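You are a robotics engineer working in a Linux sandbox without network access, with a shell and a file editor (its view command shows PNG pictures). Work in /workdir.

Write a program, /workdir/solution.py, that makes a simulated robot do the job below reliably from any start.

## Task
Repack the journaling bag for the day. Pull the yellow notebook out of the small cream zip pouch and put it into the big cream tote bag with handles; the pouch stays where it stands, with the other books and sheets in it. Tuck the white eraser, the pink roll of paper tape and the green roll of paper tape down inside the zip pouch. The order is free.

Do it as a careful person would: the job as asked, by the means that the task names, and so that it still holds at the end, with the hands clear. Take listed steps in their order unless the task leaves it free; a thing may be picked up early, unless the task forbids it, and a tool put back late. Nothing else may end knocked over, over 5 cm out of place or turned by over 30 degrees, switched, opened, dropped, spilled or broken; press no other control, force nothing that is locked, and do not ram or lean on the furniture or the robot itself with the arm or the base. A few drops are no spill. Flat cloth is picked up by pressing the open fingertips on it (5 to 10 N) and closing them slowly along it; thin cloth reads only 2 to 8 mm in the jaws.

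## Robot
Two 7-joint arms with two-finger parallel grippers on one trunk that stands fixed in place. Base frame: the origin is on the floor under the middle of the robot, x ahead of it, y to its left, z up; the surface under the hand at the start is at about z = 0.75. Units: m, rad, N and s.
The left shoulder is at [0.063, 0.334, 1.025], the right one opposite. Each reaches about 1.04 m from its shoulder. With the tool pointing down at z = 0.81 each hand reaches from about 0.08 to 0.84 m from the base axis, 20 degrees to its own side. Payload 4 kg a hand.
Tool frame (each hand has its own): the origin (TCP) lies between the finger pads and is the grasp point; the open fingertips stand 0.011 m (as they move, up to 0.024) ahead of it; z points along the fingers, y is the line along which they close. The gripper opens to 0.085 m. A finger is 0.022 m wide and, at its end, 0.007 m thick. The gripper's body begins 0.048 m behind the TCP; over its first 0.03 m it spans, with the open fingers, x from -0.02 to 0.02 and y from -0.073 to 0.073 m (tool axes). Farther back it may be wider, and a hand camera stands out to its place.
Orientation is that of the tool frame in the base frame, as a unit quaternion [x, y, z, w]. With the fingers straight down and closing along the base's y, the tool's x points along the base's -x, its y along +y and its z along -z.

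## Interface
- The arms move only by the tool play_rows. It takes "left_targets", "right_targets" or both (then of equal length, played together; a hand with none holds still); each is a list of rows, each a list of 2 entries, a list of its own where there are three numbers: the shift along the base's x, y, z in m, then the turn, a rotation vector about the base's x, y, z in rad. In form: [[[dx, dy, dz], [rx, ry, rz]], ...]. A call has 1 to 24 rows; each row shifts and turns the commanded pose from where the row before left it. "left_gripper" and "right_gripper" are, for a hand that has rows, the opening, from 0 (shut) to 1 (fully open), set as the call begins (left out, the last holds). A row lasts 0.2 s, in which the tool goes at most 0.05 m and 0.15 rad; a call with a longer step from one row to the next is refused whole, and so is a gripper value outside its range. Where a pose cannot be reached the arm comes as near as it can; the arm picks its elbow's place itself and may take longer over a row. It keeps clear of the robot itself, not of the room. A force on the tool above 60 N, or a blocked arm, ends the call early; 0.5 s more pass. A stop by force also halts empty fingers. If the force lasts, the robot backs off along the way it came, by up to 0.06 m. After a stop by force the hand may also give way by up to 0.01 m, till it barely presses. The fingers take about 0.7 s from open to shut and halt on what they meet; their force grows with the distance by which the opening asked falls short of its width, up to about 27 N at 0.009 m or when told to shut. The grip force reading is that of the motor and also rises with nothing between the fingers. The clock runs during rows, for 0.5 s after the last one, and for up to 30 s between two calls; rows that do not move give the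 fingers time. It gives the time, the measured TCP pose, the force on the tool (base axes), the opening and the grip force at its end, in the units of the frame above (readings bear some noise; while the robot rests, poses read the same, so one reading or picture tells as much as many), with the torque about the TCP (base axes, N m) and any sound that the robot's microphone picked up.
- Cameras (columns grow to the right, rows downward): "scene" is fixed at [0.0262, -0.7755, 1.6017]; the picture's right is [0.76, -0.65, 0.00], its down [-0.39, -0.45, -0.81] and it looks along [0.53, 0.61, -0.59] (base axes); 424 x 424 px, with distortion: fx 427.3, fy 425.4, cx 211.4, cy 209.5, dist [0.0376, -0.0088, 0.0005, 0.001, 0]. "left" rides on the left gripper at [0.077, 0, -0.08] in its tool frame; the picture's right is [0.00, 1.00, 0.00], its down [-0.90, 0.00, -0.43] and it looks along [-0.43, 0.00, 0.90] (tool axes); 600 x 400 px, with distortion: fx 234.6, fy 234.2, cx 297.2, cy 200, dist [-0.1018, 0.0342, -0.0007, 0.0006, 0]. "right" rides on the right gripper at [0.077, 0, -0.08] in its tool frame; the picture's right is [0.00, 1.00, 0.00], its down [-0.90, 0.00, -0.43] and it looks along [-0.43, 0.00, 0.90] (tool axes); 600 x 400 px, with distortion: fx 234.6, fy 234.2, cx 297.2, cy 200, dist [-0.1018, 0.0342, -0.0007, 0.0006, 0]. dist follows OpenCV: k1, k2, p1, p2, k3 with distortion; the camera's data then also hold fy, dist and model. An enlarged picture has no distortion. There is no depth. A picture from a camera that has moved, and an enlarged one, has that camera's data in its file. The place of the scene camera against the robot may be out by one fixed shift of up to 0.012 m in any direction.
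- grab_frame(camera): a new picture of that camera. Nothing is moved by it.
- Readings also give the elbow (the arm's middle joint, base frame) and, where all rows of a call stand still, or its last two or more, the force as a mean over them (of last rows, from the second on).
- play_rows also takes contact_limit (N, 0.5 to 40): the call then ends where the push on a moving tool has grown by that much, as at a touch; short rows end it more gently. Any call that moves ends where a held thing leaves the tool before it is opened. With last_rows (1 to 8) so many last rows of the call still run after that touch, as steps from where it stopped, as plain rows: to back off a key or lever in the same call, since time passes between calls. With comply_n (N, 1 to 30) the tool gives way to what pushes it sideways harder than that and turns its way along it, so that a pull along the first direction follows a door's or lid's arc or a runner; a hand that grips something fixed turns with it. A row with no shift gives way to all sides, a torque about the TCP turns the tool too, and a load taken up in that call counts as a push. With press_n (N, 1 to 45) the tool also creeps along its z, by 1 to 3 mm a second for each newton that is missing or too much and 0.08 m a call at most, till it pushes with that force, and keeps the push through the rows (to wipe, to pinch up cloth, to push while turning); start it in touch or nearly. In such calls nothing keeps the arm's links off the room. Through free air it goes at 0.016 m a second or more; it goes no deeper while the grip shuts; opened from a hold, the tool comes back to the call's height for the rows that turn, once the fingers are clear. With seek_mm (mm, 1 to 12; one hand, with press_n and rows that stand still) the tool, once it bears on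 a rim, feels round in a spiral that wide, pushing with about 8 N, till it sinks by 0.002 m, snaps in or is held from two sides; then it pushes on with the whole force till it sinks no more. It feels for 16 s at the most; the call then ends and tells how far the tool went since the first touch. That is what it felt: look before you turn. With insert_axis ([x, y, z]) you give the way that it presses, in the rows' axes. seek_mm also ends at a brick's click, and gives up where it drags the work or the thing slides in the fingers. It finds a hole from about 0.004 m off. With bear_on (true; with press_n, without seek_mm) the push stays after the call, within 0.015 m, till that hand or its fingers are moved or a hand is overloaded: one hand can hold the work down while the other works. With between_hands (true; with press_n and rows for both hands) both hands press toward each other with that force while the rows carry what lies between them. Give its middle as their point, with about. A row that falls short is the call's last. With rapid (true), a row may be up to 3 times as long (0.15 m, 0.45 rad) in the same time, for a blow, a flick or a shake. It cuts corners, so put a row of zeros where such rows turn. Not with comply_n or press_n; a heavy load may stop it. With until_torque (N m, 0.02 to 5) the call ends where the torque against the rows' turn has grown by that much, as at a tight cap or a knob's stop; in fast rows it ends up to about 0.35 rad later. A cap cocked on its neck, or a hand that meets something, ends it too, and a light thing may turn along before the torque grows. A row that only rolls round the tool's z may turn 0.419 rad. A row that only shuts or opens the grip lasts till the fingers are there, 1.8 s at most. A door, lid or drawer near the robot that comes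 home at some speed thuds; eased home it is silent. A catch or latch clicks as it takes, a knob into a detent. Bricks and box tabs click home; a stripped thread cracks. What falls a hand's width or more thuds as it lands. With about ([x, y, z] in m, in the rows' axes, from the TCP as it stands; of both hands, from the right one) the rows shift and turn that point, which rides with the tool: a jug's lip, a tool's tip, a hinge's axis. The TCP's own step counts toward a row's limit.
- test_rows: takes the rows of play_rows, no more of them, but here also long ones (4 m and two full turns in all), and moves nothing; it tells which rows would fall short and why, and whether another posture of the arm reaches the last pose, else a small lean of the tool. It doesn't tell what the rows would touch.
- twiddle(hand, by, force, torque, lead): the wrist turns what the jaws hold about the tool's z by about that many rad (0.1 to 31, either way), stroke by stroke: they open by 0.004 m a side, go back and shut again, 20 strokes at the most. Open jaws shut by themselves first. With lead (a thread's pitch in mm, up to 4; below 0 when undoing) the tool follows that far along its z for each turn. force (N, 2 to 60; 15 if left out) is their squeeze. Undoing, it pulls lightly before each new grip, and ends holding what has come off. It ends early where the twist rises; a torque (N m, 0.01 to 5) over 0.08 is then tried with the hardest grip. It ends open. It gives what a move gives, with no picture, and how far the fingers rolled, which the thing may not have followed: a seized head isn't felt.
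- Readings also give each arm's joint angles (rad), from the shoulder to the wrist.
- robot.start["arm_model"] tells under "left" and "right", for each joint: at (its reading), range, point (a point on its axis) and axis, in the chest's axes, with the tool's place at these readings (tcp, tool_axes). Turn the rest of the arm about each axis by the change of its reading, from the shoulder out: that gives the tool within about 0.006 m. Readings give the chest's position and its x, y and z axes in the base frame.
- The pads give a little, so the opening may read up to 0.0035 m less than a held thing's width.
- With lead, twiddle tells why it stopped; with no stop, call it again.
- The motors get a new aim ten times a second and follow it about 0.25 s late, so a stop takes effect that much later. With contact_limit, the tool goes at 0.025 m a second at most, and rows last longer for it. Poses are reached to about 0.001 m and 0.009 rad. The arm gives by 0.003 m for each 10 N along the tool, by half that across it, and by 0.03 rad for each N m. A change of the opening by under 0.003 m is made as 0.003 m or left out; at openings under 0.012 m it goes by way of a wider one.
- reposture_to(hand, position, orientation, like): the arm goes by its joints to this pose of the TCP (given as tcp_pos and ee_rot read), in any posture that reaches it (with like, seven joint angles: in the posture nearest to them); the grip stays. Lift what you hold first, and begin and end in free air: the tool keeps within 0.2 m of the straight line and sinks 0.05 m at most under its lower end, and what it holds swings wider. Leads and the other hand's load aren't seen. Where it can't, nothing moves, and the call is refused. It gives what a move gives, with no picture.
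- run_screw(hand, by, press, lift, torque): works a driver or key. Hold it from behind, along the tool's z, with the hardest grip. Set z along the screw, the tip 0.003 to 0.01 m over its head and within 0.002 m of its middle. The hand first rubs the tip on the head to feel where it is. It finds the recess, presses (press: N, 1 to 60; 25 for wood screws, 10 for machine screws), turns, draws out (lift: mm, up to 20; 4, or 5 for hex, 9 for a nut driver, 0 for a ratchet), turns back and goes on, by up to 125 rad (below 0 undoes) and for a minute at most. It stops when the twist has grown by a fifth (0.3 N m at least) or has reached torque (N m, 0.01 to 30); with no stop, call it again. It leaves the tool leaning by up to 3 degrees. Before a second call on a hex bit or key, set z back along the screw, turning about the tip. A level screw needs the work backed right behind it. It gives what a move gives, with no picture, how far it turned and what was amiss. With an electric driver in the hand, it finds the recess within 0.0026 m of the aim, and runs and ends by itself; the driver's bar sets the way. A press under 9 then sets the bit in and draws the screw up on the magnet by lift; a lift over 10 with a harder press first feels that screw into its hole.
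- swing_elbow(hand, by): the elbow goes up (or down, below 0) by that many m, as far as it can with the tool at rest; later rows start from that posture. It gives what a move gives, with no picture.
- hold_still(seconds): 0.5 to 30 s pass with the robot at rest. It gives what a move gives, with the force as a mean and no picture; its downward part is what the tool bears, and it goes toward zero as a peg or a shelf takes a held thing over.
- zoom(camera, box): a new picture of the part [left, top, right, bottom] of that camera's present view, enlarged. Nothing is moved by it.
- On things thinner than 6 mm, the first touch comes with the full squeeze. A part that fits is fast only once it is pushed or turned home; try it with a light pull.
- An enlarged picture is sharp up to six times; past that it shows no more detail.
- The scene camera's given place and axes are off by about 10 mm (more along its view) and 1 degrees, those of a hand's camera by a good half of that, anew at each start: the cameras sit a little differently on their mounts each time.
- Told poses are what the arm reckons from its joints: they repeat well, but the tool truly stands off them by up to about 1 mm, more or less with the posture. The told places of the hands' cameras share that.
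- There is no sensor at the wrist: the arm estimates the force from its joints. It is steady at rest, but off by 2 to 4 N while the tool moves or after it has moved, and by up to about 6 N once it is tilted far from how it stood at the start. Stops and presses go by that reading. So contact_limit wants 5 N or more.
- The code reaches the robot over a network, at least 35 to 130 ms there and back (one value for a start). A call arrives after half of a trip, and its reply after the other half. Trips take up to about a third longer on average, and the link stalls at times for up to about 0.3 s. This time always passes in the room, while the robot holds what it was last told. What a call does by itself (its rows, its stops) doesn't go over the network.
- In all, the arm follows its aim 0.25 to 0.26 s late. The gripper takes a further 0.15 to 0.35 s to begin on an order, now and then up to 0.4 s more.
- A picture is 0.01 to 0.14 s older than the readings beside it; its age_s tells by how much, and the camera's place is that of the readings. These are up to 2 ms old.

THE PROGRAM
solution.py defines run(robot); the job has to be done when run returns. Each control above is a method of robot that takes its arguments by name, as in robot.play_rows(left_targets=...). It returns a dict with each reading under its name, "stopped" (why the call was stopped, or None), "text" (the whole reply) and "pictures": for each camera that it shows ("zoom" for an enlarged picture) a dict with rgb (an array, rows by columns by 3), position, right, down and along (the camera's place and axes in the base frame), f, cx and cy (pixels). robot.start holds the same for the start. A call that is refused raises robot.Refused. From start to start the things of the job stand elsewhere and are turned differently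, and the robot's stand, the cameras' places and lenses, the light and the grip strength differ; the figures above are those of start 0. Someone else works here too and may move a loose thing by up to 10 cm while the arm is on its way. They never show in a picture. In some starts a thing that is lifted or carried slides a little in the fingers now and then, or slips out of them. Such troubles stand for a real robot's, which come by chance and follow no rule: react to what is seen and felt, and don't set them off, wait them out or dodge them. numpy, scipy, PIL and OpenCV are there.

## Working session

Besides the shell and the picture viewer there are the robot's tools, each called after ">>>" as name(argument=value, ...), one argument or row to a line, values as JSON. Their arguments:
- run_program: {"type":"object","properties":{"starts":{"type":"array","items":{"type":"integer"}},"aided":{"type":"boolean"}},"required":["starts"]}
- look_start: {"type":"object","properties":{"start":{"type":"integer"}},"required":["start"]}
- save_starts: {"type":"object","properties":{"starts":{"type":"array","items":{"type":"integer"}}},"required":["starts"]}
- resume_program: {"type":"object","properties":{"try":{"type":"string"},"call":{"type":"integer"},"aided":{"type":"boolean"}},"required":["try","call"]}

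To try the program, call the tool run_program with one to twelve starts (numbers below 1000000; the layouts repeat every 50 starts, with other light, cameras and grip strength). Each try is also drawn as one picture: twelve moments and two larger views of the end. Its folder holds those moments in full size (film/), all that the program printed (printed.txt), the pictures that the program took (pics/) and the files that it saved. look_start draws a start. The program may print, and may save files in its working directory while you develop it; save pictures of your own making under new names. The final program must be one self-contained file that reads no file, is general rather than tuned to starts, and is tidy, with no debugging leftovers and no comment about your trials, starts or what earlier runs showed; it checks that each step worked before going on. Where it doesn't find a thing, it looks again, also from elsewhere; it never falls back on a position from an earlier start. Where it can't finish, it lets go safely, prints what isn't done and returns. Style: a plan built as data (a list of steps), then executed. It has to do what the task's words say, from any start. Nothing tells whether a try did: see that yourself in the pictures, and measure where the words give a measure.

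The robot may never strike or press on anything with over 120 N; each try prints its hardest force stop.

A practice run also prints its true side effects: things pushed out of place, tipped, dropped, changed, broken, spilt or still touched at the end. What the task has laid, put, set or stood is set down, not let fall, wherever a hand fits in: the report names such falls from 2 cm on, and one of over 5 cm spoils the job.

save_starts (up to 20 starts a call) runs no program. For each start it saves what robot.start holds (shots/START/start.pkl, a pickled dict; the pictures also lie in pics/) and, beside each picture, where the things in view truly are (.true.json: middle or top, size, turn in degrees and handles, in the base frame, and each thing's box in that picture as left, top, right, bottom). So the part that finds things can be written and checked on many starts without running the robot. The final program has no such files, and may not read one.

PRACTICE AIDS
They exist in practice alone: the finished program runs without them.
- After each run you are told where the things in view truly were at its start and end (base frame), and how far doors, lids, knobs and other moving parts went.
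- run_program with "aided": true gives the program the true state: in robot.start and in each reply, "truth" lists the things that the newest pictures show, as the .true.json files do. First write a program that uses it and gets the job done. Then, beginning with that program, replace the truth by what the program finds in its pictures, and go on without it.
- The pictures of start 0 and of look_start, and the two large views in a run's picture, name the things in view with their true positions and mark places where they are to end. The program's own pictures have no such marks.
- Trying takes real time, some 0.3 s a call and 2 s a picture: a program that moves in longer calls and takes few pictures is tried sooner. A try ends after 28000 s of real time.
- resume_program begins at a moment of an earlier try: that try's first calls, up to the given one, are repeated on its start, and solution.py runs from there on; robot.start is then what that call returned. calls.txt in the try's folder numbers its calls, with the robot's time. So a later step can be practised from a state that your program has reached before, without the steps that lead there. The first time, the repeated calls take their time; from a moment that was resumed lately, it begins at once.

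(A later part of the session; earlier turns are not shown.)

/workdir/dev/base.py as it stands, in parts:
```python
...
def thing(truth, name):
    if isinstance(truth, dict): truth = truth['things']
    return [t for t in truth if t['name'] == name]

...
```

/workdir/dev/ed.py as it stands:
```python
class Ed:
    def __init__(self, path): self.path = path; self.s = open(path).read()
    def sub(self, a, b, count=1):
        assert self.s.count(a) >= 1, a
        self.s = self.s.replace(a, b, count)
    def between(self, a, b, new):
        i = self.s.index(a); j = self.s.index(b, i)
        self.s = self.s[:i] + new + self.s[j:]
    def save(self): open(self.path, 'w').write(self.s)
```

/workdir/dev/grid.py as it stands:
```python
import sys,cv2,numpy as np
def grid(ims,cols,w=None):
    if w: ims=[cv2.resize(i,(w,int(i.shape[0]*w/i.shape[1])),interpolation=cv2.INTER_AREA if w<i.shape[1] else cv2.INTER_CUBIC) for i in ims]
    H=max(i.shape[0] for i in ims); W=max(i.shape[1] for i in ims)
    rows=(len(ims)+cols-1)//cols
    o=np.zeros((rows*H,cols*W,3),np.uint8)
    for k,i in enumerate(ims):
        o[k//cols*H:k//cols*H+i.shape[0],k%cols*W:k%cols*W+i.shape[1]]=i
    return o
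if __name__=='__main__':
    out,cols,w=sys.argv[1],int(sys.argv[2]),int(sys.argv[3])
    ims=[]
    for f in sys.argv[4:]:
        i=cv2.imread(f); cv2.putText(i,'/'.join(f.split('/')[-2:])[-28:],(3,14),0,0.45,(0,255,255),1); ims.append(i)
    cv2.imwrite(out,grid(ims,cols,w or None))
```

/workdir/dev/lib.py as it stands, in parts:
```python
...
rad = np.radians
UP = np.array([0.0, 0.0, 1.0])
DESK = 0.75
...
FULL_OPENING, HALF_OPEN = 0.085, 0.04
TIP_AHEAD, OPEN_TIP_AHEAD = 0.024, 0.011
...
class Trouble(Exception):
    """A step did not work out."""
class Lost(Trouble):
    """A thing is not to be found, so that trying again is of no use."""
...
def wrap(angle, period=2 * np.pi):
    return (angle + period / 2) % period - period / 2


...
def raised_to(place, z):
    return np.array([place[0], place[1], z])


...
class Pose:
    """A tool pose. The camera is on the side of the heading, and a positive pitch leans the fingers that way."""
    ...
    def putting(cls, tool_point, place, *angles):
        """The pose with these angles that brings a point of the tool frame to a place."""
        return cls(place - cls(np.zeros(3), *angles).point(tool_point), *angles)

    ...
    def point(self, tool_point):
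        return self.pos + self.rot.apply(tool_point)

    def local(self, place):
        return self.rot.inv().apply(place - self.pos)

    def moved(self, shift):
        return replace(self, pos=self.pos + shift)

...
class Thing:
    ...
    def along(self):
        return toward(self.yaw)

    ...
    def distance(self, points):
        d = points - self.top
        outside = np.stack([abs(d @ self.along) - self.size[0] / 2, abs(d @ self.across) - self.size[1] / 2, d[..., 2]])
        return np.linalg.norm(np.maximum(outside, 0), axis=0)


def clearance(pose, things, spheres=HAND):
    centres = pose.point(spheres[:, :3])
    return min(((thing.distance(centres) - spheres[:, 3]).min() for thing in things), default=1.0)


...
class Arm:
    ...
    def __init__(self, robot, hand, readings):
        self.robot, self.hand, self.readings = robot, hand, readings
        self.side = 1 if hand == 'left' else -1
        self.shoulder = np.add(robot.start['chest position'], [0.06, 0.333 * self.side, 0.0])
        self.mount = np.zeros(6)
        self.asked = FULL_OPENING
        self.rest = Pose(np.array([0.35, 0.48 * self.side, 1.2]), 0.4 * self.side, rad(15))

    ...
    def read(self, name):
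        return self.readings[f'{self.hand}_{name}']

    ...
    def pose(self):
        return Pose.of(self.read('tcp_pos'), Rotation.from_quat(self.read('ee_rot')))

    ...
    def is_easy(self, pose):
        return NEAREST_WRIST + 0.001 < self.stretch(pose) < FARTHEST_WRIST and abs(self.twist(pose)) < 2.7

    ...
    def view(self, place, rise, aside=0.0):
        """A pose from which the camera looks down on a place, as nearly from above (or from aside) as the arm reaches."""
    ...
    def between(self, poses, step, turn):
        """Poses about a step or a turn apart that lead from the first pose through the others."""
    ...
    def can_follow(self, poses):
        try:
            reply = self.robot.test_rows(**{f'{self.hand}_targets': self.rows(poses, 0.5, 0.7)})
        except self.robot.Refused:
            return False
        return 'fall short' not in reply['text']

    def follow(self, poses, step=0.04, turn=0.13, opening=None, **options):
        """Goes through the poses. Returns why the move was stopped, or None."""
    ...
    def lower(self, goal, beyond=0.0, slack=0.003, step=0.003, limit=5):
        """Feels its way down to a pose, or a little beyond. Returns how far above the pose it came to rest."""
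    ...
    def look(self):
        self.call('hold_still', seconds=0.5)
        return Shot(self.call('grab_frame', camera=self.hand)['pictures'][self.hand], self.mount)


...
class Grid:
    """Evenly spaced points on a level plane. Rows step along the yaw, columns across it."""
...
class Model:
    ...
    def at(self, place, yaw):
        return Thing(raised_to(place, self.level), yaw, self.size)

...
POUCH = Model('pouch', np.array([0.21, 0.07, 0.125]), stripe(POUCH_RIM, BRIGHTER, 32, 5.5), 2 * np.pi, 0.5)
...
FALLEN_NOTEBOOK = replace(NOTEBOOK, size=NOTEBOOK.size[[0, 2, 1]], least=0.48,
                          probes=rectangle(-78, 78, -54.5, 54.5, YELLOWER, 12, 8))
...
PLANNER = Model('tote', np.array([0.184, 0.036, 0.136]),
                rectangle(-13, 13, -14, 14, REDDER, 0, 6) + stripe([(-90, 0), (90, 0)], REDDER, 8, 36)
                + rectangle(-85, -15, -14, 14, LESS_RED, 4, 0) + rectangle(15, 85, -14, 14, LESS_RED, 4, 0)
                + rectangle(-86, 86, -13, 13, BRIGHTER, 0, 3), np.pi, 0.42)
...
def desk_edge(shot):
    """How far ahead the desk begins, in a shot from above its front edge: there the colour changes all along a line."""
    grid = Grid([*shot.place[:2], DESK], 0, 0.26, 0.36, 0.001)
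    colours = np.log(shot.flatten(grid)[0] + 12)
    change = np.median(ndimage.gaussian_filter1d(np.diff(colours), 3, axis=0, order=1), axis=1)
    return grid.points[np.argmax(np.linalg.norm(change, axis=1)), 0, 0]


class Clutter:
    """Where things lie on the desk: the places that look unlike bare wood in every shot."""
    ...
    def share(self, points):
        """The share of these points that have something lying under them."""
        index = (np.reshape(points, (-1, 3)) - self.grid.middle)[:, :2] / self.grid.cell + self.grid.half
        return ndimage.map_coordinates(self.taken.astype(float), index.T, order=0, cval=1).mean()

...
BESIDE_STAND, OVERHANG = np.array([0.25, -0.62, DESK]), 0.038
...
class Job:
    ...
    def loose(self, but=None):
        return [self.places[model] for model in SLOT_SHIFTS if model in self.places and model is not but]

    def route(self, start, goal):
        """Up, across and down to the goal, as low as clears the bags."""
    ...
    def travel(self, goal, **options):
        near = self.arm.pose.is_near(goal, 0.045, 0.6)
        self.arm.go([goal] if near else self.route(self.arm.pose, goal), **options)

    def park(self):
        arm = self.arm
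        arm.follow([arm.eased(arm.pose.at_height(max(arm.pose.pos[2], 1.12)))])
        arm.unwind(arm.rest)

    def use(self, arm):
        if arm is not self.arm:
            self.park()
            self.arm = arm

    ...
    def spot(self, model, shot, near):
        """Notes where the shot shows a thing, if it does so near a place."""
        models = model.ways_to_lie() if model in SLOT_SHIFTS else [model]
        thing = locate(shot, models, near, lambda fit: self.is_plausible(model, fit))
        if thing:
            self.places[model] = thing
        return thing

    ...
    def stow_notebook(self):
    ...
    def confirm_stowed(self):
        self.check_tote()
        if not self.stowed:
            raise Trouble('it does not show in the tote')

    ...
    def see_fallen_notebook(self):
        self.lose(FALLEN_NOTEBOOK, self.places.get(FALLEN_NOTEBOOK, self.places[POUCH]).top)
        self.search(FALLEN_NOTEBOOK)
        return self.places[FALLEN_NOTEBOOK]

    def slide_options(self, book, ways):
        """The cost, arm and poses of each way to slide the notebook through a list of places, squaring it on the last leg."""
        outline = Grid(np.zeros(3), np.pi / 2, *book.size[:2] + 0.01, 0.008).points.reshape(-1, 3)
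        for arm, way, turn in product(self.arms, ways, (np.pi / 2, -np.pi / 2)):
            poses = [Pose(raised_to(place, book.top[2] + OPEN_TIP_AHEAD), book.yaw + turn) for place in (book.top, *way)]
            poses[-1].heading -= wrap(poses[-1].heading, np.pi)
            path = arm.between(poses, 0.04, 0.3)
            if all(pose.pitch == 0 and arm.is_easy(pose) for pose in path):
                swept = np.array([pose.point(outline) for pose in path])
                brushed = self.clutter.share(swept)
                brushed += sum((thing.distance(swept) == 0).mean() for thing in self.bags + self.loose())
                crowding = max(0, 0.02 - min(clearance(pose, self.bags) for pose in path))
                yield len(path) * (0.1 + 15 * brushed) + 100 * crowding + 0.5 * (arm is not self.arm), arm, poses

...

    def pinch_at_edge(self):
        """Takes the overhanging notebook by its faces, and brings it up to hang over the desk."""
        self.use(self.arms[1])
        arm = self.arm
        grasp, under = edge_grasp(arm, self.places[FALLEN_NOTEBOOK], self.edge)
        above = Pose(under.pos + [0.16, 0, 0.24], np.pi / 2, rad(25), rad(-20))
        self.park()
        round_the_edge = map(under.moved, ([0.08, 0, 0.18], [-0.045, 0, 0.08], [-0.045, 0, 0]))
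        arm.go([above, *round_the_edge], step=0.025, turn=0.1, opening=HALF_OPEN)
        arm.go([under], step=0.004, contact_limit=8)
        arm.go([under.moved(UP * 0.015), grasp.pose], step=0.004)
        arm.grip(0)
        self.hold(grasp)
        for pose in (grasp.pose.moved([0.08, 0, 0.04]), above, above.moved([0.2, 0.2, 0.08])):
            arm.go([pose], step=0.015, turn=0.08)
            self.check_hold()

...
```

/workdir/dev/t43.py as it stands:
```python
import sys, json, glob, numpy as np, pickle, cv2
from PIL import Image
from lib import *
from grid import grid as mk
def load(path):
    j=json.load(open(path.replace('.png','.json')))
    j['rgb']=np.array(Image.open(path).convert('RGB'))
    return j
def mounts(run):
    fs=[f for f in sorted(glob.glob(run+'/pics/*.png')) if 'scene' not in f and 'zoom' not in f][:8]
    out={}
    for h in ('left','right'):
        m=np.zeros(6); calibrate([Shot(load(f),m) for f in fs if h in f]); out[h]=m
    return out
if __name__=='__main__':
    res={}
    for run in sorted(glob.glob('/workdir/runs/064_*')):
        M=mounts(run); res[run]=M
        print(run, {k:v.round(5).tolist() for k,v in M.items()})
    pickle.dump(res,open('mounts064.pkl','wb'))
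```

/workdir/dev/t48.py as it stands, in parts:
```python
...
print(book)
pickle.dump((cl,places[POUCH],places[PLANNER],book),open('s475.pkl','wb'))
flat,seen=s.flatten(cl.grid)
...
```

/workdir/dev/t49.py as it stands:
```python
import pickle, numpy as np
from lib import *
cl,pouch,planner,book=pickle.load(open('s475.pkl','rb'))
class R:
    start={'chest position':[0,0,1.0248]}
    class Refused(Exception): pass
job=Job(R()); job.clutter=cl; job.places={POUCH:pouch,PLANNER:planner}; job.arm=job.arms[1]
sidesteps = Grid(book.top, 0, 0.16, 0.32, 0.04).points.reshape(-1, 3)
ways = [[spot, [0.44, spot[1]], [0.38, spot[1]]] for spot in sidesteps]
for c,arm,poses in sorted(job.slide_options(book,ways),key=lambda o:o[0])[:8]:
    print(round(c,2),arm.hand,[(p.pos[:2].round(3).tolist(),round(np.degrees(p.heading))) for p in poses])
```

View /workdir/v/b.png

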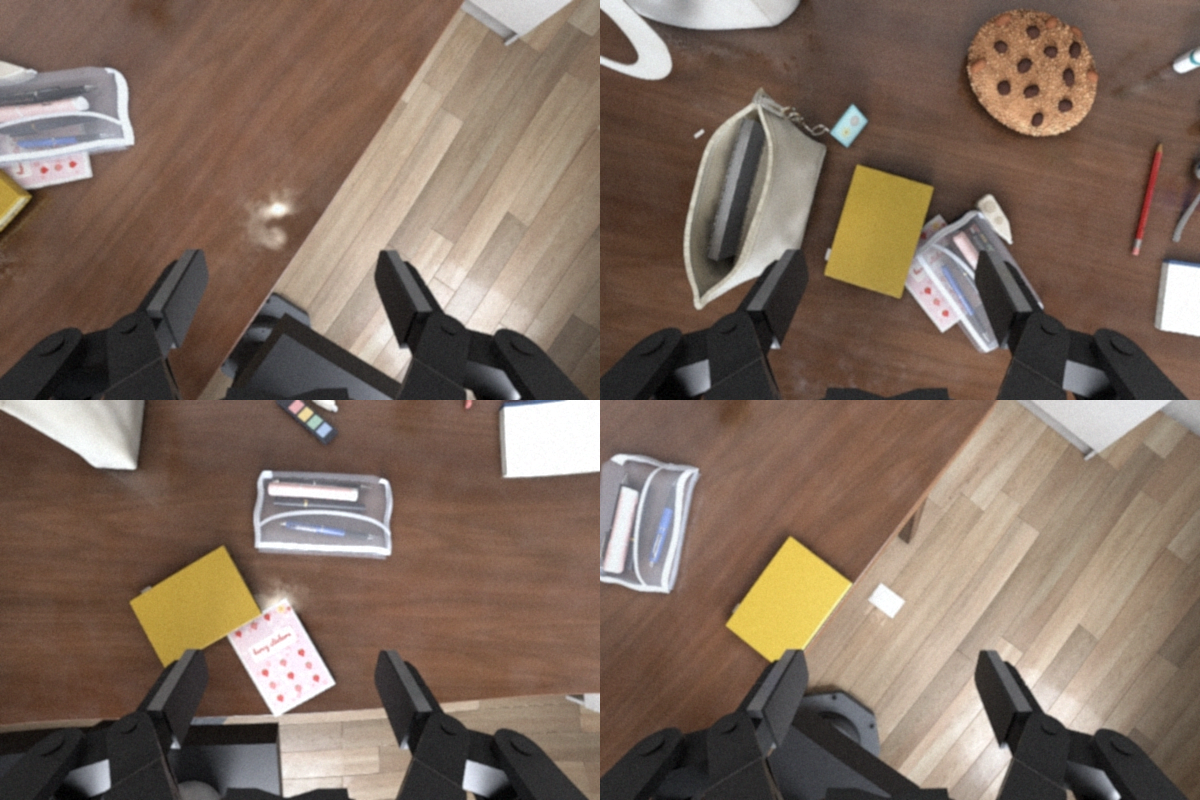

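```bash
cd /workdir/dev; python - <<'EOF'
from ed import Ed
e=Ed('job.py')
e.sub('''    def slide_options(self, book, ways):
''','''    def firm_side(self, book):
        """Where to press, from the fallen notebook's middle, so that a thing under one of its sides bears little of it."""
        sides = [book.across * 0.04, book.across * -0.04]
        shares = [self.clutter.share(Grid(book.top + side, book.yaw, book.size[0], 0.03, 0.004).points) for side in sides]
        return sides[np.argmin(shares)] * (np.ptp(shares) > 0.05)

    def slide_options(self, book, ways):
''')
e.sub('''        outline = Grid(np.zeros(3), np.pi / 2, *book.size[:2] + 0.01, 0.008).points.reshape(-1, 3)
''','''        outline = Grid(np.zeros(3), np.pi / 2, *book.size[:2] + 0.01, 0.008).points.reshape(-1, 3)
        firm_side = self.firm_side(book)
''')
e.sub('''            path = arm.between(poses, 0.04, 0.3)
            if all(pose.pitch == 0 and arm.is_easy(pose) for pose in path):
                swept = np.array([pose.point(outline) for pose in path])
''','''            aside = poses[0].local(poses[0].pos + firm_side)
            poses = [replace(pose, pos=pose.point(aside)) for pose in poses]
            path = arm.between(poses, 0.04, 0.3)
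            if all(pose.pitch == 0 and arm.is_easy(pose) for pose in path):
                swept = np.array([pose.point(outline - aside) for pose in path])
''')
e.save()
EOF
cat head.py arm.py cam.py find.py job.py > lib.py; sed -n 1,140p head.py; python t49.py
```

```text
"""Repack the journaling bag: yellow notebook into the tote, eraser and tape rolls into the zip pouch."""
from collections.abc import Callable
from contextlib import suppress
from dataclasses import dataclass, replace
from functools import cache
from itertools import combinations, product

import cv2
import numpy as np
from scipy import ndimage
from scipy.optimize import least_squares
from scipy.spatial.transform import Rotation

rad = np.radians
UP = np.array([0.0, 0.0, 1.0])
DESK = 0.75
BOOK_TOPS = DESK + 0.1045

FINGERS_DOWN = Rotation.from_quat([1, 0, 0, 0])
CAMERA = np.array([0.077, 0.0, -0.08])
CAMERA_TILT = rad(25.5)
FULL_OPENING, HALF_OPEN = 0.085, 0.04
TIP_AHEAD, OPEN_TIP_AHEAD = 0.024, 0.011
TIP_HALF_WIDTH = 0.011
WRIST = np.array([0.0, 0.0, -0.309])
NEAREST_WRIST, FARTHEST_WRIST = 0.28, 0.725
# Spheres that cover a hand: x, y, z in the tool frame, and radius.
HAND = np.array([[0, 0.035, 0.005, 0.018], [0, -0.035, 0.005, 0.018], [0, 0.048, -0.05, 0.025], [0, -0.048, -0.05, 0.025],
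                 [0, 0, -0.1, 0.045], [0, 0, -0.16, 0.045], [0, 0, -0.23, 0.05], [0, 0, -0.31, 0.06],
                 [0.077, 0, -0.085, 0.03], [0.06, 0, -0.17, 0.045]])


class Trouble(Exception):
    """A step did not work out."""


class Lost(Trouble):
    """A thing is not to be found, so that trying again is of no use."""


# ---------------------------------------------------------------- geometry

def wrap(angle, period=2 * np.pi):
    return (angle + period / 2) % period - period / 2


def toward(angle):
    return np.array([np.cos(angle), np.sin(angle), 0.0])


def bearing(vector):
    return np.arctan2(vector[1], vector[0])


def raised_to(place, z):
    return np.array([place[0], place[1], z])


@dataclass(eq=False)
class Pose:
    """A tool pose. The camera is on the side of the heading, and a positive pitch leans the fingers that way."""
    pos: np.ndarray
    heading: float = 0.0
    pitch: float = 0.0
    roll: float = 0.0

    @classmethod
    def of(cls, pos, rot):
        heading, nod, roll = (rot * FINGERS_DOWN.inv()).as_euler('ZYX')
        return cls(np.array(pos, float), heading, -nod, roll)

    @classmethod
    def putting(cls, tool_point, place, *angles):
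        """The pose with these angles that brings a point of the tool frame to a place."""
        return cls(place - cls(np.zeros(3), *angles).point(tool_point), *angles)

    @property
    def rot(self):
        return Rotation.from_euler('ZYX', [self.heading, -self.pitch, self.roll]) * FINGERS_DOWN

    def point(self, tool_point):
        return self.pos + self.rot.apply(tool_point)

    def local(self, place):
        return self.rot.inv().apply(place - self.pos)

    def moved(self, shift):
        return replace(self, pos=self.pos + shift)

    def is_near(self, other, shift=0.006, turn=0.04):
        return np.linalg.norm(self.pos - other.pos) < shift and (self.rot * other.rot.inv()).magnitude() < turn

    def at_height(self, z):
        return replace(self, pos=raised_to(self.pos, z))


@dataclass(eq=False)
class Thing:
    """An upright box: the middle of its top, the direction of its length, its size, and how it looked in a picture."""
    top: np.ndarray
    yaw: float
    size: np.ndarray
    score: float = 0.0
    tint: str = None

    @property
    def floor(self):
        return self.top[2] - self.size[2]

    @property
    def is_raised(self):
        return self.floor > DESK + 0.01

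    @property
    def is_on_edge(self):
        return self.size[2] > self.size[1]

    @property
    def is_round(self):
        return self.size[0] == self.size[1]

    @property
    def along(self):
        return toward(self.yaw)

    @property
    def across(self):
        return toward(self.yaw + np.pi / 2)

    def shift_from(self, other):
        """How far the ends of this thing are from where the other's are."""
        turn = 0 if self.is_round else abs(wrap(self.yaw - other.yaw, np.pi))
        return np.linalg.norm(self.top - other.top) + turn * self.size[0] / 2 + abs(self.size - other.size).sum()

    def distance(self, points):
        d = points - self.top
        outside = np.stack([abs(d @ self.along) - self.size[0] / 2, abs(d @ self.across) - self.size[1] / 2, d[..., 2]])
        return np.linalg.norm(np.maximum(outside, 0), axis=0)


12.06 right [([0.652, -0.347], 81), ([0.652, -0.307], 81), ([0.446, -0.307], 81), ([0.42, -0.346], 0)]
12.25 right [([0.652, -0.347], 81), ([0.612, -0.307], 81), ([0.446, -0.307], 81), ([0.42, -0.346], 0)]
12.54 right [([0.652, -0.347], 81), ([0.572, -0.307], 81), ([0.446, -0.307], 81), ([0.42, -0.346], 0)]
13.55 right [([0.652, -0.347], 81), ([0.692, -0.307], 81), ([0.446, -0.307], 81), ([0.42, -0.346], 0)]
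15.1 right [([0.652, -0.347], 81), ([0.572, -0.347], 81), ([0.446, -0.347], 81), ([0.42, -0.386], 0)]
15.2 right [([0.652, -0.347], 81), ([0.732, -0.307], 81), ([0.446, -0.307], 81), ([0.42, -0.346], 0)]
16.78 right [([0.652, -0.347], 81), ([0.652, -0.347], 81), ([0.446, -0.347], 81), ([0.42, -0.386], 0)]
16.82 right [([0.652, -0.347], 81), ([0.612, -0.347], 81), ([0.446, -0.347], 81), ([0.42, -0.386], 0)]
```

```bash
cd /workdir/dev; python - <<'EOF'
from ed import Ed
s=open('job.py').read()
a=s.index('    def slide_options(self, book, ways):'); b=s.index('    def pinch_at_edge(self):')
new='''    def slide_options(self, book, ways, squaring):
        """The cost, arm and poses of each way to slide the notebook through a list of places, maybe squaring it at first."""
        outline = Grid(np.zeros(3), np.pi / 2, *book.size[:2] + 0.01, 0.008).points.reshape(-1, 3)
        height, firm_side = book.top[2] + OPEN_TIP_AHEAD, self.firm_side(book)
        for arm, way, heading in product(self.arms, ways, (book.yaw + np.pi / 2, book.yaw - np.pi / 2)):
            first = Pose(raised_to(book.top + firm_side, height), heading)
            middle = first.local(raised_to(book.top, height))
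            turn = -wrap(heading, np.pi) if squaring else 0
            poses = [first, *(Pose.putting(middle, raised_to(place, height), heading + turn) for place in way)]
            path = arm.between(poses, 0.04, 0.3)
            if all(pose.pitch == 0 and arm.is_easy(pose) for pose in path):
                swept = np.array([pose.point(middle + outline) for pose in path])
                brushed = self.clutter.share(swept)
                brushed += sum((thing.distance(swept) == 0).mean() for thing in self.bags + self.loose())
                crowding = max(0, 0.02 - min(clearance(pose, self.bags) for pose in path))
                yield len(path) * (0.1 + 15 * brushed) + 200 * crowding + 0.5 * (arm is not self.arm), arm, poses

    def slide_notebook(self, book, ways, squaring):
        """Draws the notebook along under both open fingertips, by the least obstructed of some ways."""
        for _, arm, poses in sorted(self.slide_options(book, ways, squaring), key=lambda option: option[0])[:10]:
            self.use(arm)
            if arm.can_follow(self.route(arm.pose, poses[0]) + poses[1:]):
                self.travel(poses[0].moved(UP * 0.06), opening=FULL_OPENING)
                height = max(0, arm.lower(poses[0], step=0.005, limit=7))
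                if height > 0.015:
                    raise Lost('the fallen notebook does not lie flat on the desk')
                arm.follow([pose.moved(UP * (height - 0.0055)) for pose in poses], step=0.01, turn=0.06)
                self.places[FALLEN_NOTEBOOK] = replace(book, top=arm.pose.pos)
                arm.follow([arm.pose.moved(UP * 0.04)], step=0.01)
                return
        raise Lost('no arm can slide the fallen notebook')

    def slide_over_edge(self):
        """Slides the notebook to the desk's front strip, along it, and at last partly over the edge, looking after each leg."""
        self.use(self.arms[1])
        self.travel(self.arm.view(BESIDE_STAND, 0.3))
        self.edge = desk_edge(self.arm.look())
        goal = np.array([self.edge + FALLEN_NOTEBOOK.size[1] / 2 - OVERHANG, *BESIDE_STAND[1:]])
        for _ in range(6):
            book = self.see_fallen_notebook()
            off, squared = book.top - goal, abs(wrap(book.yaw - np.pi / 2, np.pi)) < rad(6)
            in_front = off[0] < 0.2
            if abs(off[0]) < 0.006 and abs(off[1]) < 0.04 and squared:
                return
            if np.linalg.norm(off) < 0.1:
                ways = [[goal]]
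            elif in_front:
                ways = [[[x, book.top[1]], [x, min(book.top[1], -0.42)], goal + [0.04, 0, 0]] for x in (0.35, 0.38)]
            else:
                sidesteps = Grid(book.top, 0, 0.16, 0.32, 0.02).points.reshape(-1, 3)
                ways = [[spot, [goal[0] + 0.16, spot[1]]] for spot in sidesteps]
            self.slide_notebook(book, ways, squaring=in_front)
        raise Trouble('it does not come to lie over the edge')

'''
open('job.py','w').write(s[:a]+new+s[b:])
EOF
cat head.py arm.py cam.py find.py job.py > lib.py
cat > t49.py <<'EOF'
import pickle, numpy as np, time
from lib import *
cl,pouch,planner,book=pickle.load(open('s475.pkl','rb'))
class R:
    start={'chest position':[0,0,1.0248]}
    class Refused(Exception): pass
job=Job(R()); job.clutter=cl; job.places={POUCH:pouch,PLANNER:planner}; job.arm=job.arms[1]
sidesteps = Grid(book.top, 0, 0.16, 0.32, 0.02).points.reshape(-1, 3)
ways = [[spot, [0.41, spot[1]]] for spot in sidesteps]
t=time.time()
for c,arm,poses in sorted(job.slide_options(book,ways,False),key=lambda o:o[0])[:8]:
    print(round(c,2),arm.hand,[(p.pos[:2].round(3).tolist(),round(np.degrees(p.heading))) for p in poses])
print(time.time()-t)
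for y in (-0.366,-0.2,0.0,0.15):
  for yaw in (171,10,60,120):
    book=replace(book,top=np.array([0.41,y,book.top[2]]),yaw=rad(yaw)); goal=np.array([0.25,-0.62,DESK])
    ways = [[[x, book.top[1]], [x, min(book.top[1], -0.42)], goal + [0.04, 0, 0]] for x in (0.35, 0.38)]
    o=sorted(job.slide_options(book,ways,True),key=lambda o:o[0])
    print(y,yaw,len(o),[(round(c,2),arm.hand,[(p.pos[:2].round(3).tolist(),round(np.degrees(p.heading))) for p in poses]) for c,arm,poses in o[:1]])
EOF
python t49.py; grep -n "def desk_edge" -A16 find.py; grep -n "def clearance" -A8 head.py
```

```text
9.7 right [([0.652, -0.347], 261), ([0.572, -0.347], 261), ([0.416, -0.347], 261)]
10.67 right [([0.652, -0.347], 261), ([0.572, -0.327], 261), ([0.416, -0.327], 261)]
10.73 right [([0.652, -0.347], 261), ([0.592, -0.327], 261), ([0.416, -0.327], 261)]
10.94 right [([0.652, -0.347], 261), ([0.612, -0.327], 261), ([0.416, -0.327], 261)]
11.09 right [([0.652, -0.347], 261), ([0.632, -0.347], 261), ([0.416, -0.347], 261)]
11.13 right [([0.652, -0.347], 261), ([0.592, -0.347], 261), ([0.416, -0.347], 261)]
11.23 right [([0.652, -0.347], 261), ([0.632, -0.327], 261), ([0.416, -0.327], 261)]
11.28 right [([0.652, -0.347], 261), ([0.652, -0.347], 261), ([0.416, -0.347], 261)]
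12.038165807723999
-0.366 171 2 [(np.float64(2.54), 'right', [([0.41, -0.366], 81), ([0.35, -0.366], 0), ([0.35, -0.42], 0), ([0.29, -0.62], 0)])]
-0.366 10 2 [(np.float64(2.69), 'right', [([0.41, -0.366], -80), ([0.35, -0.366], 0), ([0.35, -0.42], 0), ([0.29, -0.62], 0)])]
-0.366 60 2 [(np.float64(2.29), 'right', [([0.41, -0.366], -30), ([0.38, -0.366], 0), ([0.38, -0.42], 0), ([0.29, -0.62], 0)])]
-0.366 120 2 [(np.float64(2.29), 'right', [([0.41, -0.366], 30), ([0.38, -0.366], 0), ([0.38, -0.42], 0), ([0.29, -0.62], 0)])]
-0.2 171 2 [(np.float64(5.37), 'right', [([0.41, -0.2], 81), ([0.35, -0.2], 0), ([0.35, -0.42], 0), ([0.29, -0.62], 0)])]
-0.2 10 2 [(np.float64(4.61), 'right', [([0.41, -0.2], -80), ([0.35, -0.2], 0), ([0.35, -0.42], 0), ([0.29, -0.62], 0)])]
-0.2 60 1 [(np.float64(5.31), 'right', [([0.375, -0.18], -30), ([0.34, -0.2], 0), ([0.34, -0.42], 0), ([0.25, -0.62], 0)])]
-0.2 120 2 [(np.float64(3.88), 'right', [([0.41, -0.2], 30), ([0.35, -0.2], 0), ([0.35, -0.42], 0), ([0.29, -0.62], 0)])]
0.0 171 2 [(np.float64(5.4), 'right', [([0.41, 0.0], 81), ([0.35, 0.0], 0), ([0.35, -0.42], 0), ([0.29, -0.62], 0)])]
0.0 10 2 [(np.float64(5.16), 'right', [([0.41, 0.0], -80), ([0.35, 0.0], 0), ([0.35, -0.42], 0), ([0.29, -0.62], 0)])]
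0.0 60 2 [(np.float64(4.67), 'right', [([0.41, 0.0], -30), ([0.35, 0.0], 0), ([0.35, -0.42], 0), ([0.29, -0.62], 0)])]
0.0 120 2 [(np.float64(4.67), 'right', [([0.41, 0.0], 30), ([0.35, 0.0], 0), ([0.35, -0.42], 0), ([0.29, -0.62], 0)])]
0.15 171 2 [(np.float64(5.46), 'right', [([0.41, 0.15], 81), ([0.35, 0.15], 0), ([0.35, -0.42], 0), ([0.29, -0.62], 0)])]
0.15 10 2 [(np.float64(5.46), 'right', [([0.41, 0.15], -80), ([0.35, 0.15], 0), ([0.35, -0.42], 0), ([0.29, -0.62], 0)])]
0.15 60 2 [(np.float64(5.16), 'right', [([0.41, 0.15], -30), ([0.35, 0.15], 0), ([0.35, -0.42], 0), ([0.29, -0.62], 0)])]
0.15 120 2 [(np.float64(5.16), 'right', [([0.41, 0.15], 30), ([0.35, 0.15], 0), ([0.35, -0.42], 0), ([0.29, -0.62], 0)])]
174:def desk_edge(shot):
175-    """How far ahead the desk begins, in a shot from above its front edge: there the colour changes all along a line."""
176-    grid = Grid([*shot.place[:2], DESK], 0, 0.26, 0.36, 0.001)
177-    colours = np.log(shot.flatten(grid)[0] + 12)
178-    change = np.median(ndimage.gaussian_filter1d(np.diff(colours), 3, axis=0, order=1), axis=1)
179-    return grid.points[np.argmax(np.linalg.norm(change, axis=1)), 0, 0]
180-
181-
182-class Clutter:
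183-    """Where things lie on the desk: the places that look unlike bare wood in every shot."""
184-
185-    def __init__(self, shots, loose):
186-        self.grid = Grid([0.65, 0, DESK + 0.01], 0, 1.1, 2.0, 0.004)
187-        self.taken = np.ones(self.grid.points.shape[:2], bool)
188-        for shot in shots:
189-            flat, seen = shot.flatten(self.grid)
190-            level = np.log(flat + 8)
141:def clearance(pose, things, spheres=HAND):
142-    centres = pose.point(spheres[:, :3])
143-    return min(((thing.distance(centres) - spheres[:, 3]).min() for thing in things), default=1.0)
144-
145-
```

```bash
cd /workdir/dev; cat > mk5.py <<'EOF'
import pickle, base64, zlib, numpy as np
from lib import *
from t43 import mounts
cl,pouch,planner,book=pickle.load(open('s475.pkl','rb'))
M=mounts('/workdir/runs/077_start475')
blob=base64.b64encode(zlib.compress(np.packbits(cl.taken).tobytes())).decode()
src=f'''

def run(robot):
    import base64, zlib
    job = Job(robot)
    job.arm = arm = job.arms[1]
    job.arms[0].mount[:] = {M['left'].round(6).tolist()}
    arm.mount[:] = {M['right'].round(6).tolist()}
    job.places[POUCH] = POUCH.at({pouch.top[:2].tolist()}, {float(pouch.yaw)})
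    job.places[PLANNER] = PLANNER.at({planner.top[:2].tolist()}, {float(planner.yaw)})
    job.lookalikes.update({{POUCH: [], PLANNER: []}})
    job.clutter = Clutter([], [])
    shape = job.clutter.taken.shape
    job.clutter.taken = np.unpackbits(np.frombuffer(zlib.decompress(base64.b64decode({blob!r})), np.uint8))[:shape[0] * shape[1]].reshape(shape).astype(bool)
    job.places[FALLEN_NOTEBOOK] = FALLEN_NOTEBOOK.at({book.top[:2].tolist()}, {float(book.yaw)})
    plain = Job.slide_notebook
    def logged(self, book, *a, **k):
        print('book', book.top.round(3), round(np.degrees(book.yaw)), 'firm', self.firm_side(book).round(3))
        plain(self, book, *a, **k)
        print('  hand', self.arm.pose.pos.round(3), round(np.degrees(self.arm.pose.heading)))
    Job.slide_notebook = logged
    job.slide_over_edge()
    job.pinch_at_edge()
    job.stow_notebook()
    job.confirm_stowed()
    job.park()
'''
open('y5.py','w').write(src)
EOF
python mk5.py && cat lib.py y5.py > ../solution.py && python -m py_compile ../solution.py
```

```text
(no output)
```

>>> resume_program(
  try="077_start475",
  call=240,
)

```text
start 475: the program crashed; ended at 613 s after 58 calls; force stops 0; side effects: none; picture: runs/078_start475/film.png
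truly, at the start (base frame, m): yellow notebook middle [0.677, -0.256, 0.808], turned 82.0 degrees; canvas tote bag middle [0.968, -0.076, 0.834]; eraser middle [0.41, -0.242, 0.756], turned -142.0 degrees; canvas zip pouch middle [0.671, -0.255, 0.808]; washi tape roll middle [0.419, -0.007, 0.757], turned -87.0 degrees; washi tape roll middle [0.498, 0.239, 0.757], turned -40.0 degrees
truly, at the end (base frame, m): yellow notebook middle [0.28, -0.61, 0.758], turned 79.0 degrees; canvas tote bag middle [0.968, -0.076, 0.834]; eraser middle [0.67, -0.253, 0.803], turned 171.0 degrees; canvas zip pouch middle [0.671, -0.256, 0.808]; washi tape roll middle [0.649, -0.25, 0.771], turned 173.0 degrees; washi tape roll middle [0.692, -0.255, 0.771], turned 172.0 degrees; yellow notebook cover middle [0.28, -0.611, 0.751], turned to -0.0 degrees (shut 0.0, open 180.0); pen middle [0.55, -0.546, 0.76], turned -122.0 degrees; mesh pen pouch middle [0.576, -0.553, 0.765]; brush pen middle [0.578, -0.544, 0.761], turned 62.0 degrees; highlighter middle [0.602, -0.546, 0.764], turned 62.0 degrees; pen middle [0.612, -0.567, 0.761], turned -118.0 degrees; pink sticker book cover middle [0.593, -0.484, 0.755], turned to -0.0 degrees (shut 0.0, open 180.0); pink sticker book middle [0.593, -0.484, 0.752], turned -45.0 degrees; page flag dispenser middle [0.644, -0.533, 0.753], turned -45.0 degrees; correction tape middle [0.679, -0.551, 0.758], turned -137.0 degrees
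truly, parts that move: grey notebook cover turns from 0 (shut) to 180 (open) degrees: -0 at the start, -0 to -0 on the way, 0 at the end; yellow notebook cover turns from 0 (shut) to 180 (open) degrees: 0 at the start, 0 to 0 on the way, -0 at the end; zip pull turns from 0 (shut) to 25 (open) degrees: -5.7 at the start, -5.7 to 25 on the way, 25 at the end; white memo book cover turns from 0 (shut) to 180 (open) degrees: -0 at the start, -0 to -0 on the way, -0 at the end; lobster clasp turns from 0 (shut) to 110 (open) degrees: -1.8 at the start, -17 to -1.8 on the way, -9.2 at the end; flowered planner strap turns from 0 (shut) to 90 (open) degrees: -0 at the start, -0 to -0 on the way, -0 at the end; flowered planner cover turns from 0 (shut) to 180 (open) degrees: 0 at the start, 0 to 0 on the way, 0 at the end; black journal cover turns from 0 (shut) to 180 (open) degrees: 1 at the start, 1 to 1 on the way, 1 at the end
book [ 0.646 -0.389  0.763] 170 firm [ 0.007  0.039 -0.   ]
  hand [ 0.396 -0.35   0.809] -100
book [ 0.395 -0.394  0.763] 171 firm [-0. -0.  0.]
  hand [ 0.378 -0.428  0.814] 0
book [ 0.392 -0.422  0.763] 171 firm [-0. -0.  0.]
  hand [ 0.269 -0.619  0.789] 0
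book [ 0.283 -0.613  0.763] 171 firm [ 0.006  0.039 -0.   ]
  hand [ 0.27  -0.619  0.788] -180
book [ 0.281 -0.615  0.763] 170 firm [ 0.007  0.039 -0.   ]
  hand [ 0.272 -0.622  0.789] 180
book [ 0.281 -0.616  0.763] 170 firm [ 0.007  0.039 -0.   ]
  hand [ 0.272 -0.618  0.809] 180
Traceback (most recent call last):
  File "solution.py", line 1468, in run
    job.slide_over_edge()
    ~~~~~~~~~~~~~~~~~~~^^
  File "solution.py", line 1145, in slide_over_edge
    raise Trouble('it does not come to lie over the edge')
<run_path>.Trouble: it does not come to lie over the edge
```

```bash
cd /workdir; cat runs/078_start475/calls.txt | tail -62 | tr '\n' ';'; ls runs/078_start475/pics | grep png; cat dev/dbg.py
```

```text
237 468.6 s grab_frame;238 472.1 s play_rows;239 473.2 s hold_still;240 473.2 s grab_frame;241 476.8 s play_rows;242 477.9 s hold_still;243 477.9 s grab_frame;244 481.6 s play_rows;245 482.7 s hold_still;246 482.7 s grab_frame;247 491.6 s test_rows;248 495.8 s play_rows;249 498.7 s play_rows;250 504.1 s play_rows;251 505.2 s play_rows;252 506.8 s play_rows;253 511.5 s play_rows;254 512.6 s hold_still;255 512.6 s grab_frame;256 513.1 s test_rows;257 516.9 s play_rows;258 520.0 s play_rows;259 525.5 s play_rows;260 527.4 s play_rows;261 529.0 s play_rows;262 532.0 s play_rows;263 533.1 s hold_still;264 533.1 s grab_frame;265 533.5 s test_rows;266 537.9 s play_rows;267 540.8 s play_rows;268 546.1 s play_rows;269 551.5 s play_rows;270 552.2 s play_rows;271 553.2 s play_rows;272 556.7 s play_rows;273 557.8 s hold_still;274 557.8 s grab_frame;275 558.3 s test_rows;276 561.4 s play_rows;277 564.3 s play_rows;278 569.7 s play_rows;279 570.4 s play_rows;280 571.4 s play_rows;281 576.8 s play_rows;282 577.8 s hold_still;283 577.9 s grab_frame;284 578.3 s test_rows;285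 581.4 s play_rows;286 584.4 s play_rows;287 589.7 s play_rows;288 590.6 s play_rows;289 591.5 s play_rows;290 597.1 s play_rows;291 598.1 s hold_still;292 598.2 s grab_frame;293 598.6 s test_rows;294 601.9 s play_rows;295 605.1 s play_rows;296 610.4 s play_rows;297 611.2 s play_rows;298 612.7 s play_rows;276_right.png
279_right.png
283_right.png
293_right.png
302_right.png
313_right.png
323_right.png
332_right.png


# ================= development logging (not part of the final program)
import pickle, sys, time as _time
np.set_printoptions(precision=1, suppress=True, linewidth=200)
_S = dict(saved=[], stack=[], log=open('log.txt', 'w'), truth={}, job=None, ref=None)
def L(*a):
    j = _S['job']
    print('%6.1f' % j.arm.readings['time'], *a, file=_S['log'], flush=True)
_NAMES = {'pink roll': 'washi tape roll', 'green roll': 'washi tape roll', 'eraser': 'eraser', 'pouch': 'canvas zip pouch', 'yellow notebook': 'yellow notebook', 'tote': 'canvas tote bag'}
def _true(arm, model, near):
    c = [t for t in arm.readings.get('truth') or [] if t['name'] == _NAMES[model.name]]
    return min(c, key=lambda t: np.linalg.norm(np.subtract(t['centre'], near))) if c else None
_look = Arm.look
def look(self):
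    shot = _look(self)
    j = _S['job']; tag = _S['stack'][-1] if _S['stack'] else ''
    p = self.readings['pictures'][self.hand]
    _S['saved'].append(dict({k: v for k, v in p.items() if k != 'rgb'}, jpg=cv2.imencode('.jpg', p['rgb'], [1, 97])[1], tag=tag, hand=self.hand, truth=self.readings.get('truth'), pos=self.read('tcp_pos'), quat=self.read('ee_rot'),
                            opening=self.opening, mount=self.mount, time=self.readings['time'], held=j.held and dict(name=j.held.model.name, pose=(j.held.pose.pos, j.held.pose.heading, j.held.pose.pitch, j.held.pose.roll), lead=j.held.lead, width=j.held.width)))
    msg = ''
    if j.held:
        t = _true(self, j.held.model, self.pose.pos)
        if t:
            loc = self.pose.local(np.array(t['centre']))
            if _S['ref'] is None or _S['ref'][0] is not j.held.pose: _S['ref'] = (j.held.pose, loc)
            msg = 'inhand %s tilt %s yaw %s' % ((loc - _S['ref'][1]) * 1e3, t.get('tilt'), t.get('yaw'))
    L('  look', len(_S['saved']) - 1, tag, self.hand, 'w %.1f' % (self.opening * 1e3), msg)
    return shot
Arm.look = look
_call = Arm.call
def call(self, control, **a):
    r = _call(self, control, **a)
    if r.get('stopped') and 'changed by as much' not in str(r['stopped']): L('  STOPPED', str(r['stopped'])[:80], self.pose.pos * 1e3)
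    for line in r['text'].split('\n'):
        if 'out of reach' in line or 'sound' in line.lower() or 'heard' in line: L('  TEXT', line[:200])
    return r
Arm.call = call
_spot = Job.spot
def spot(self, model, shot, near):
    th = _spot(self, model, shot, near)
    t = _true(self.arm, model, near if th is None else th.top)
    L('  spot', model.name, None if th is None else 'at %s %s%s score %.2f moved %s' % (th.top[:2] * 1e3, 'EDGE' * bool(th.is_on_edge and model in SLOT_SHIFTS), 'RAISED' * bool(th.is_raised), th.score, (th.top - near)[:2] * 1e3), '' if t is None else ('true %s' % t['centre'] if th is None else 'err %s' % ((th.top - t['centre'])[:2] * 1e3)))
    return th
Job.spot = spot
_gap_in = gap_in
def gap_in(shot, pouch):
    s = _gap_in(shot, pouch)
    L('  gap', s and 'centre %.1f width %.1f yaw %.1f' % ((s.top - pouch.top) @ pouch.across * 1e3, s.size[1] * 1e3, np.degrees(s.yaw)))
    return s
def _wrap(name):
    f = getattr(Job, name)
    def g(self, *a, **k):
        _S['job'] = self; _S['stack'].append(name)
        if name in _LOUD: L(name, *[x.name for x in a if isinstance(x, Model)])
        try:
            r = f(self, *a, **k)
            if isinstance(r, Grasp): L('  grasp', r.arm.hand, 'head %.0f pitch %.0f side %d width %.0f tilt %d shift %.0f cost %.2f' % (np.degrees(r.pose.heading), np.degrees(r.pose.pitch), r.side, r.width * 1e3, r.tilt, r.shift * 1e3, r.cost))
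            if name == 'hold' and self.arm.readings.get('truth'):
                t = _true(self.arm, self.held.model, self.arm.pose.pos)
                if t: _S['ref'] = (self.held.pose, self.arm.pose.local(np.array(t['centre'])))
            if name == 'hold': L('  hold w %.1f dz %.1f' % (self.arm.opening * 1e3, (self.arm.pose.pos - a[0].pose.pos)[2] * 1e3))
            return r
        except Exception as e:
            if not hasattr(e, 'logged'): L('  TROUBLE in', name, repr(e)[:300], 'w %.1f' % (self.arm.opening * 1e3), self.arm.pose.pos * 1e3, np.array(self.arm.read('joint angles'))); e.logged = 1
            raise
        finally:
            _S['stack'].pop()
    setattr(Job, name, g)
    return f, g
_QUIET = {'slide_options', 'checked', 'pressed', 'release', 'gap', 'tuck_options', 'spot', 'fits', 'is_plausible', 'likely_spots', 'lose', 'look_closely', 'find_notebook', 'route', 'travel', 'loose', 'slot', 'awkwardness', 'grasp_options', 'inserted', 'sight', 'note', 'use', 'check_hold'}
_LOUD = {n for n, f in vars(Job).items() if callable(f) and not n.startswith('_')} - _QUIET - {'hold', 'choose_grasp', 'choose_book_grasp', 'look_into_tote', 'look_into_pouch', 'survey_shots', 'pick'}
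_map = dict(_wrap(n) for n, f in list(vars(Job).items()) if callable(f) and not n.startswith('_') and n not in _QUIET)
for _step in PLAN: _step.actions = [_map.get(f, f) for f in _step.actions]; _step.due = _map.get(_step.due)
_desk_edge = desk_edge
def desk_edge(shot):
    e = _desk_edge(shot); L('  desk edge %.1f' % (e * 1e3)); return e
_lower = Arm.lower
def lower(self, *a, **k):
    h = _lower(self, *a, **k); L('  lower %.1f' % (h * 1e3), self.read('wrist_force')); return h
Arm.lower = lower
_unwind = Arm.unwind
def unwind(self, goal):
    _unwind(self, goal); L('  unwind', self.hand, self.pose.is_near(goal), np.array(self.read('joint angles')))
Arm.unwind = unwind
_run = run
def run(robot):
    try:
        _run(robot)
    finally:
        L('end')
        pickle.dump(_S['saved'], open('saved.pkl', 'wb'))
```

View /workdir/runs/078_start475/film.png

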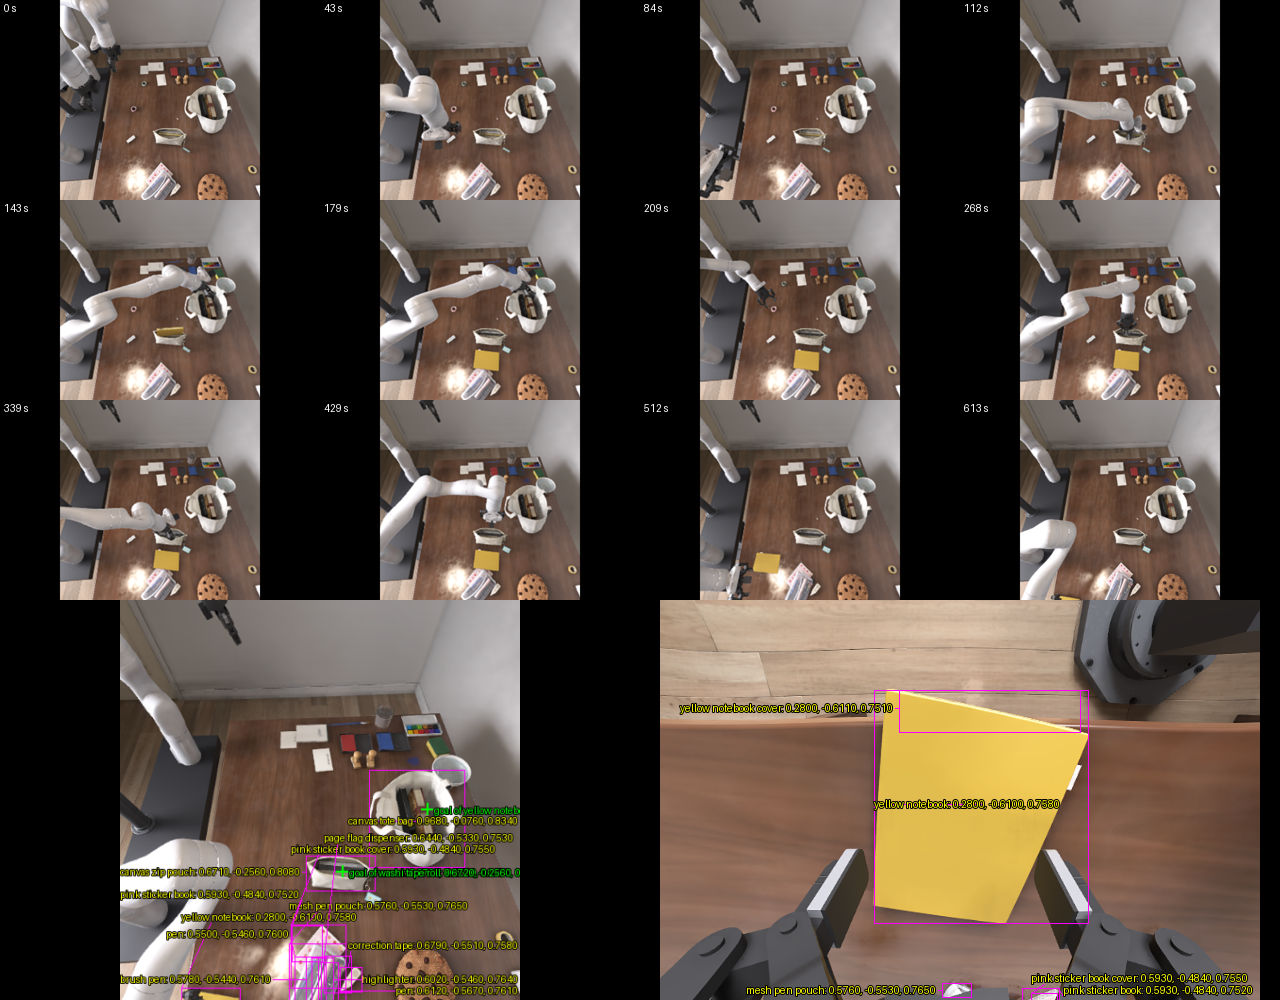

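```bash
cd /workdir/dev; python - <<'EOF'
from ed import Ed
e=Ed('job.py')
e.sub('''        """The cost, arm and poses of each way to slide the notebook through a list of places, maybe squaring it at first."""
''','''        """The cost, arm and poses of each way to slide the notebook through a list of places, maybe squaring it on the last leg."""
''')
e.sub('''            turn = -wrap(heading, np.pi) if squaring else 0
            poses = [first, *(Pose.putting(middle, raised_to(place, height), heading + turn) for place in way)]
''','''            headings = [heading] * (len(way) - 1) + [heading - squaring * wrap(heading, np.pi)]
            poses = [first, *(Pose.putting(middle, raised_to(place, height), turned) for place, turned in zip(way, headings))]
''')
e.sub('''            off, squared = book.top - goal, abs(wrap(book.yaw - np.pi / 2, np.pi)) < rad(6)
            in_front = off[0] < 0.2
            if abs(off[0]) < 0.006 and abs(off[1]) < 0.04 and squared:
                return
            if np.linalg.norm(off) < 0.1:
                ways = [[goal]]
            elif in_front:
                ways = [[[x, book.top[1]], [x, min(book.top[1], -0.42)], goal + [0.04, 0, 0]] for x in (0.35, 0.38)]
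''','''            off, skew = book.top - goal, abs(wrap(book.yaw - np.pi / 2, np.pi))
            in_front = off[0] < 0.2
            if abs(off[0]) < 0.006 and abs(off[1]) < 0.04 and skew < rad(6):
                return
            # The notebook turns with the fingertips only while it is also drawn along.
            if np.linalg.norm(off) < 0.1 and skew < rad(20):
                ways = [[goal]]
            elif in_front:
                ways = [[[x, -0.42], goal + [0.04, 0, 0]] for x in (0.35, 0.38)]
''')
e.save()
EOF
cat head.py arm.py cam.py find.py job.py > lib.py; cat lib.py y5.py > ../solution.py && python -m py_compile ../solution.py
```

```text
(no output)
```

>>> resume_program(
  try="077_start475",
  call=240,
)

```text
start 475: the program ran to its end; ended at 627 s after 55 calls; force stops 0; side effects: none; picture: runs/079_start475/film.png
truly, at the start (base frame, m): yellow notebook middle [0.677, -0.256, 0.808], turned 82.0 degrees; canvas tote bag middle [0.968, -0.076, 0.834]; eraser middle [0.41, -0.242, 0.756], turned -142.0 degrees; canvas zip pouch middle [0.671, -0.255, 0.808]; washi tape roll middle [0.419, -0.007, 0.757], turned -87.0 degrees; washi tape roll middle [0.498, 0.239, 0.757], turned -40.0 degrees
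truly, at the end (base frame, m): yellow notebook middle [0.919, -0.082, 0.806], turned 26.0 degrees; canvas tote bag middle [0.967, -0.076, 0.834]; canvas zip pouch middle [0.671, -0.256, 0.808]
truly, parts that move: zip pull turns from 0 (shut) to 25 (open) degrees: 25 at the start, 25 to 25 on the way, 25 at the end; key ring turns from 0 (shut) to 120 (open) degrees: -20.2 at the start, -20.2 to -20.2 on the way, -20.2 at the end; lobster clasp turns from 0 (shut) to 110 (open) degrees: -9.2 at the start, -9.2 to -9.2 on the way, -9.2 at the end; grey notebook cover turns from 0 (shut) to 180 (open) degrees: 0 at the start, 0 to 0 on the way, 0 at the end; jump ring turns from 0 (shut) to 110 (open) degrees: 67.1 at the start, 67.1 to 67.1 on the way, 67.1 at the end; pink sticker book cover turns from 0 (shut) to 180 (open) degrees: -0 at the start, -0 to -0 on the way, -0 at the end; white memo book cover turns from 0 (shut) to 180 (open) degrees: -0 at the start, -0 to -0 on the way, -0 at the end; black sticker album cover turns from 0 (shut) to 180 (open) degrees: -0 at the start, -0 to -0 on the way, -0 at the end
book [ 0.648 -0.389  0.763] 169 firm [ 0.008  0.039 -0.   ]
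  hand [ 0.399 -0.35   0.808] -101
book [ 0.394 -0.393  0.763] 171 firm [-0. -0.  0.]
  hand [ 0.272 -0.619  0.809] -180
book [ 0.279 -0.617  0.763] 92 firm [ 0.04   0.001 -0.   ]
  hand [ 0.271 -0.619  0.808] -180
```

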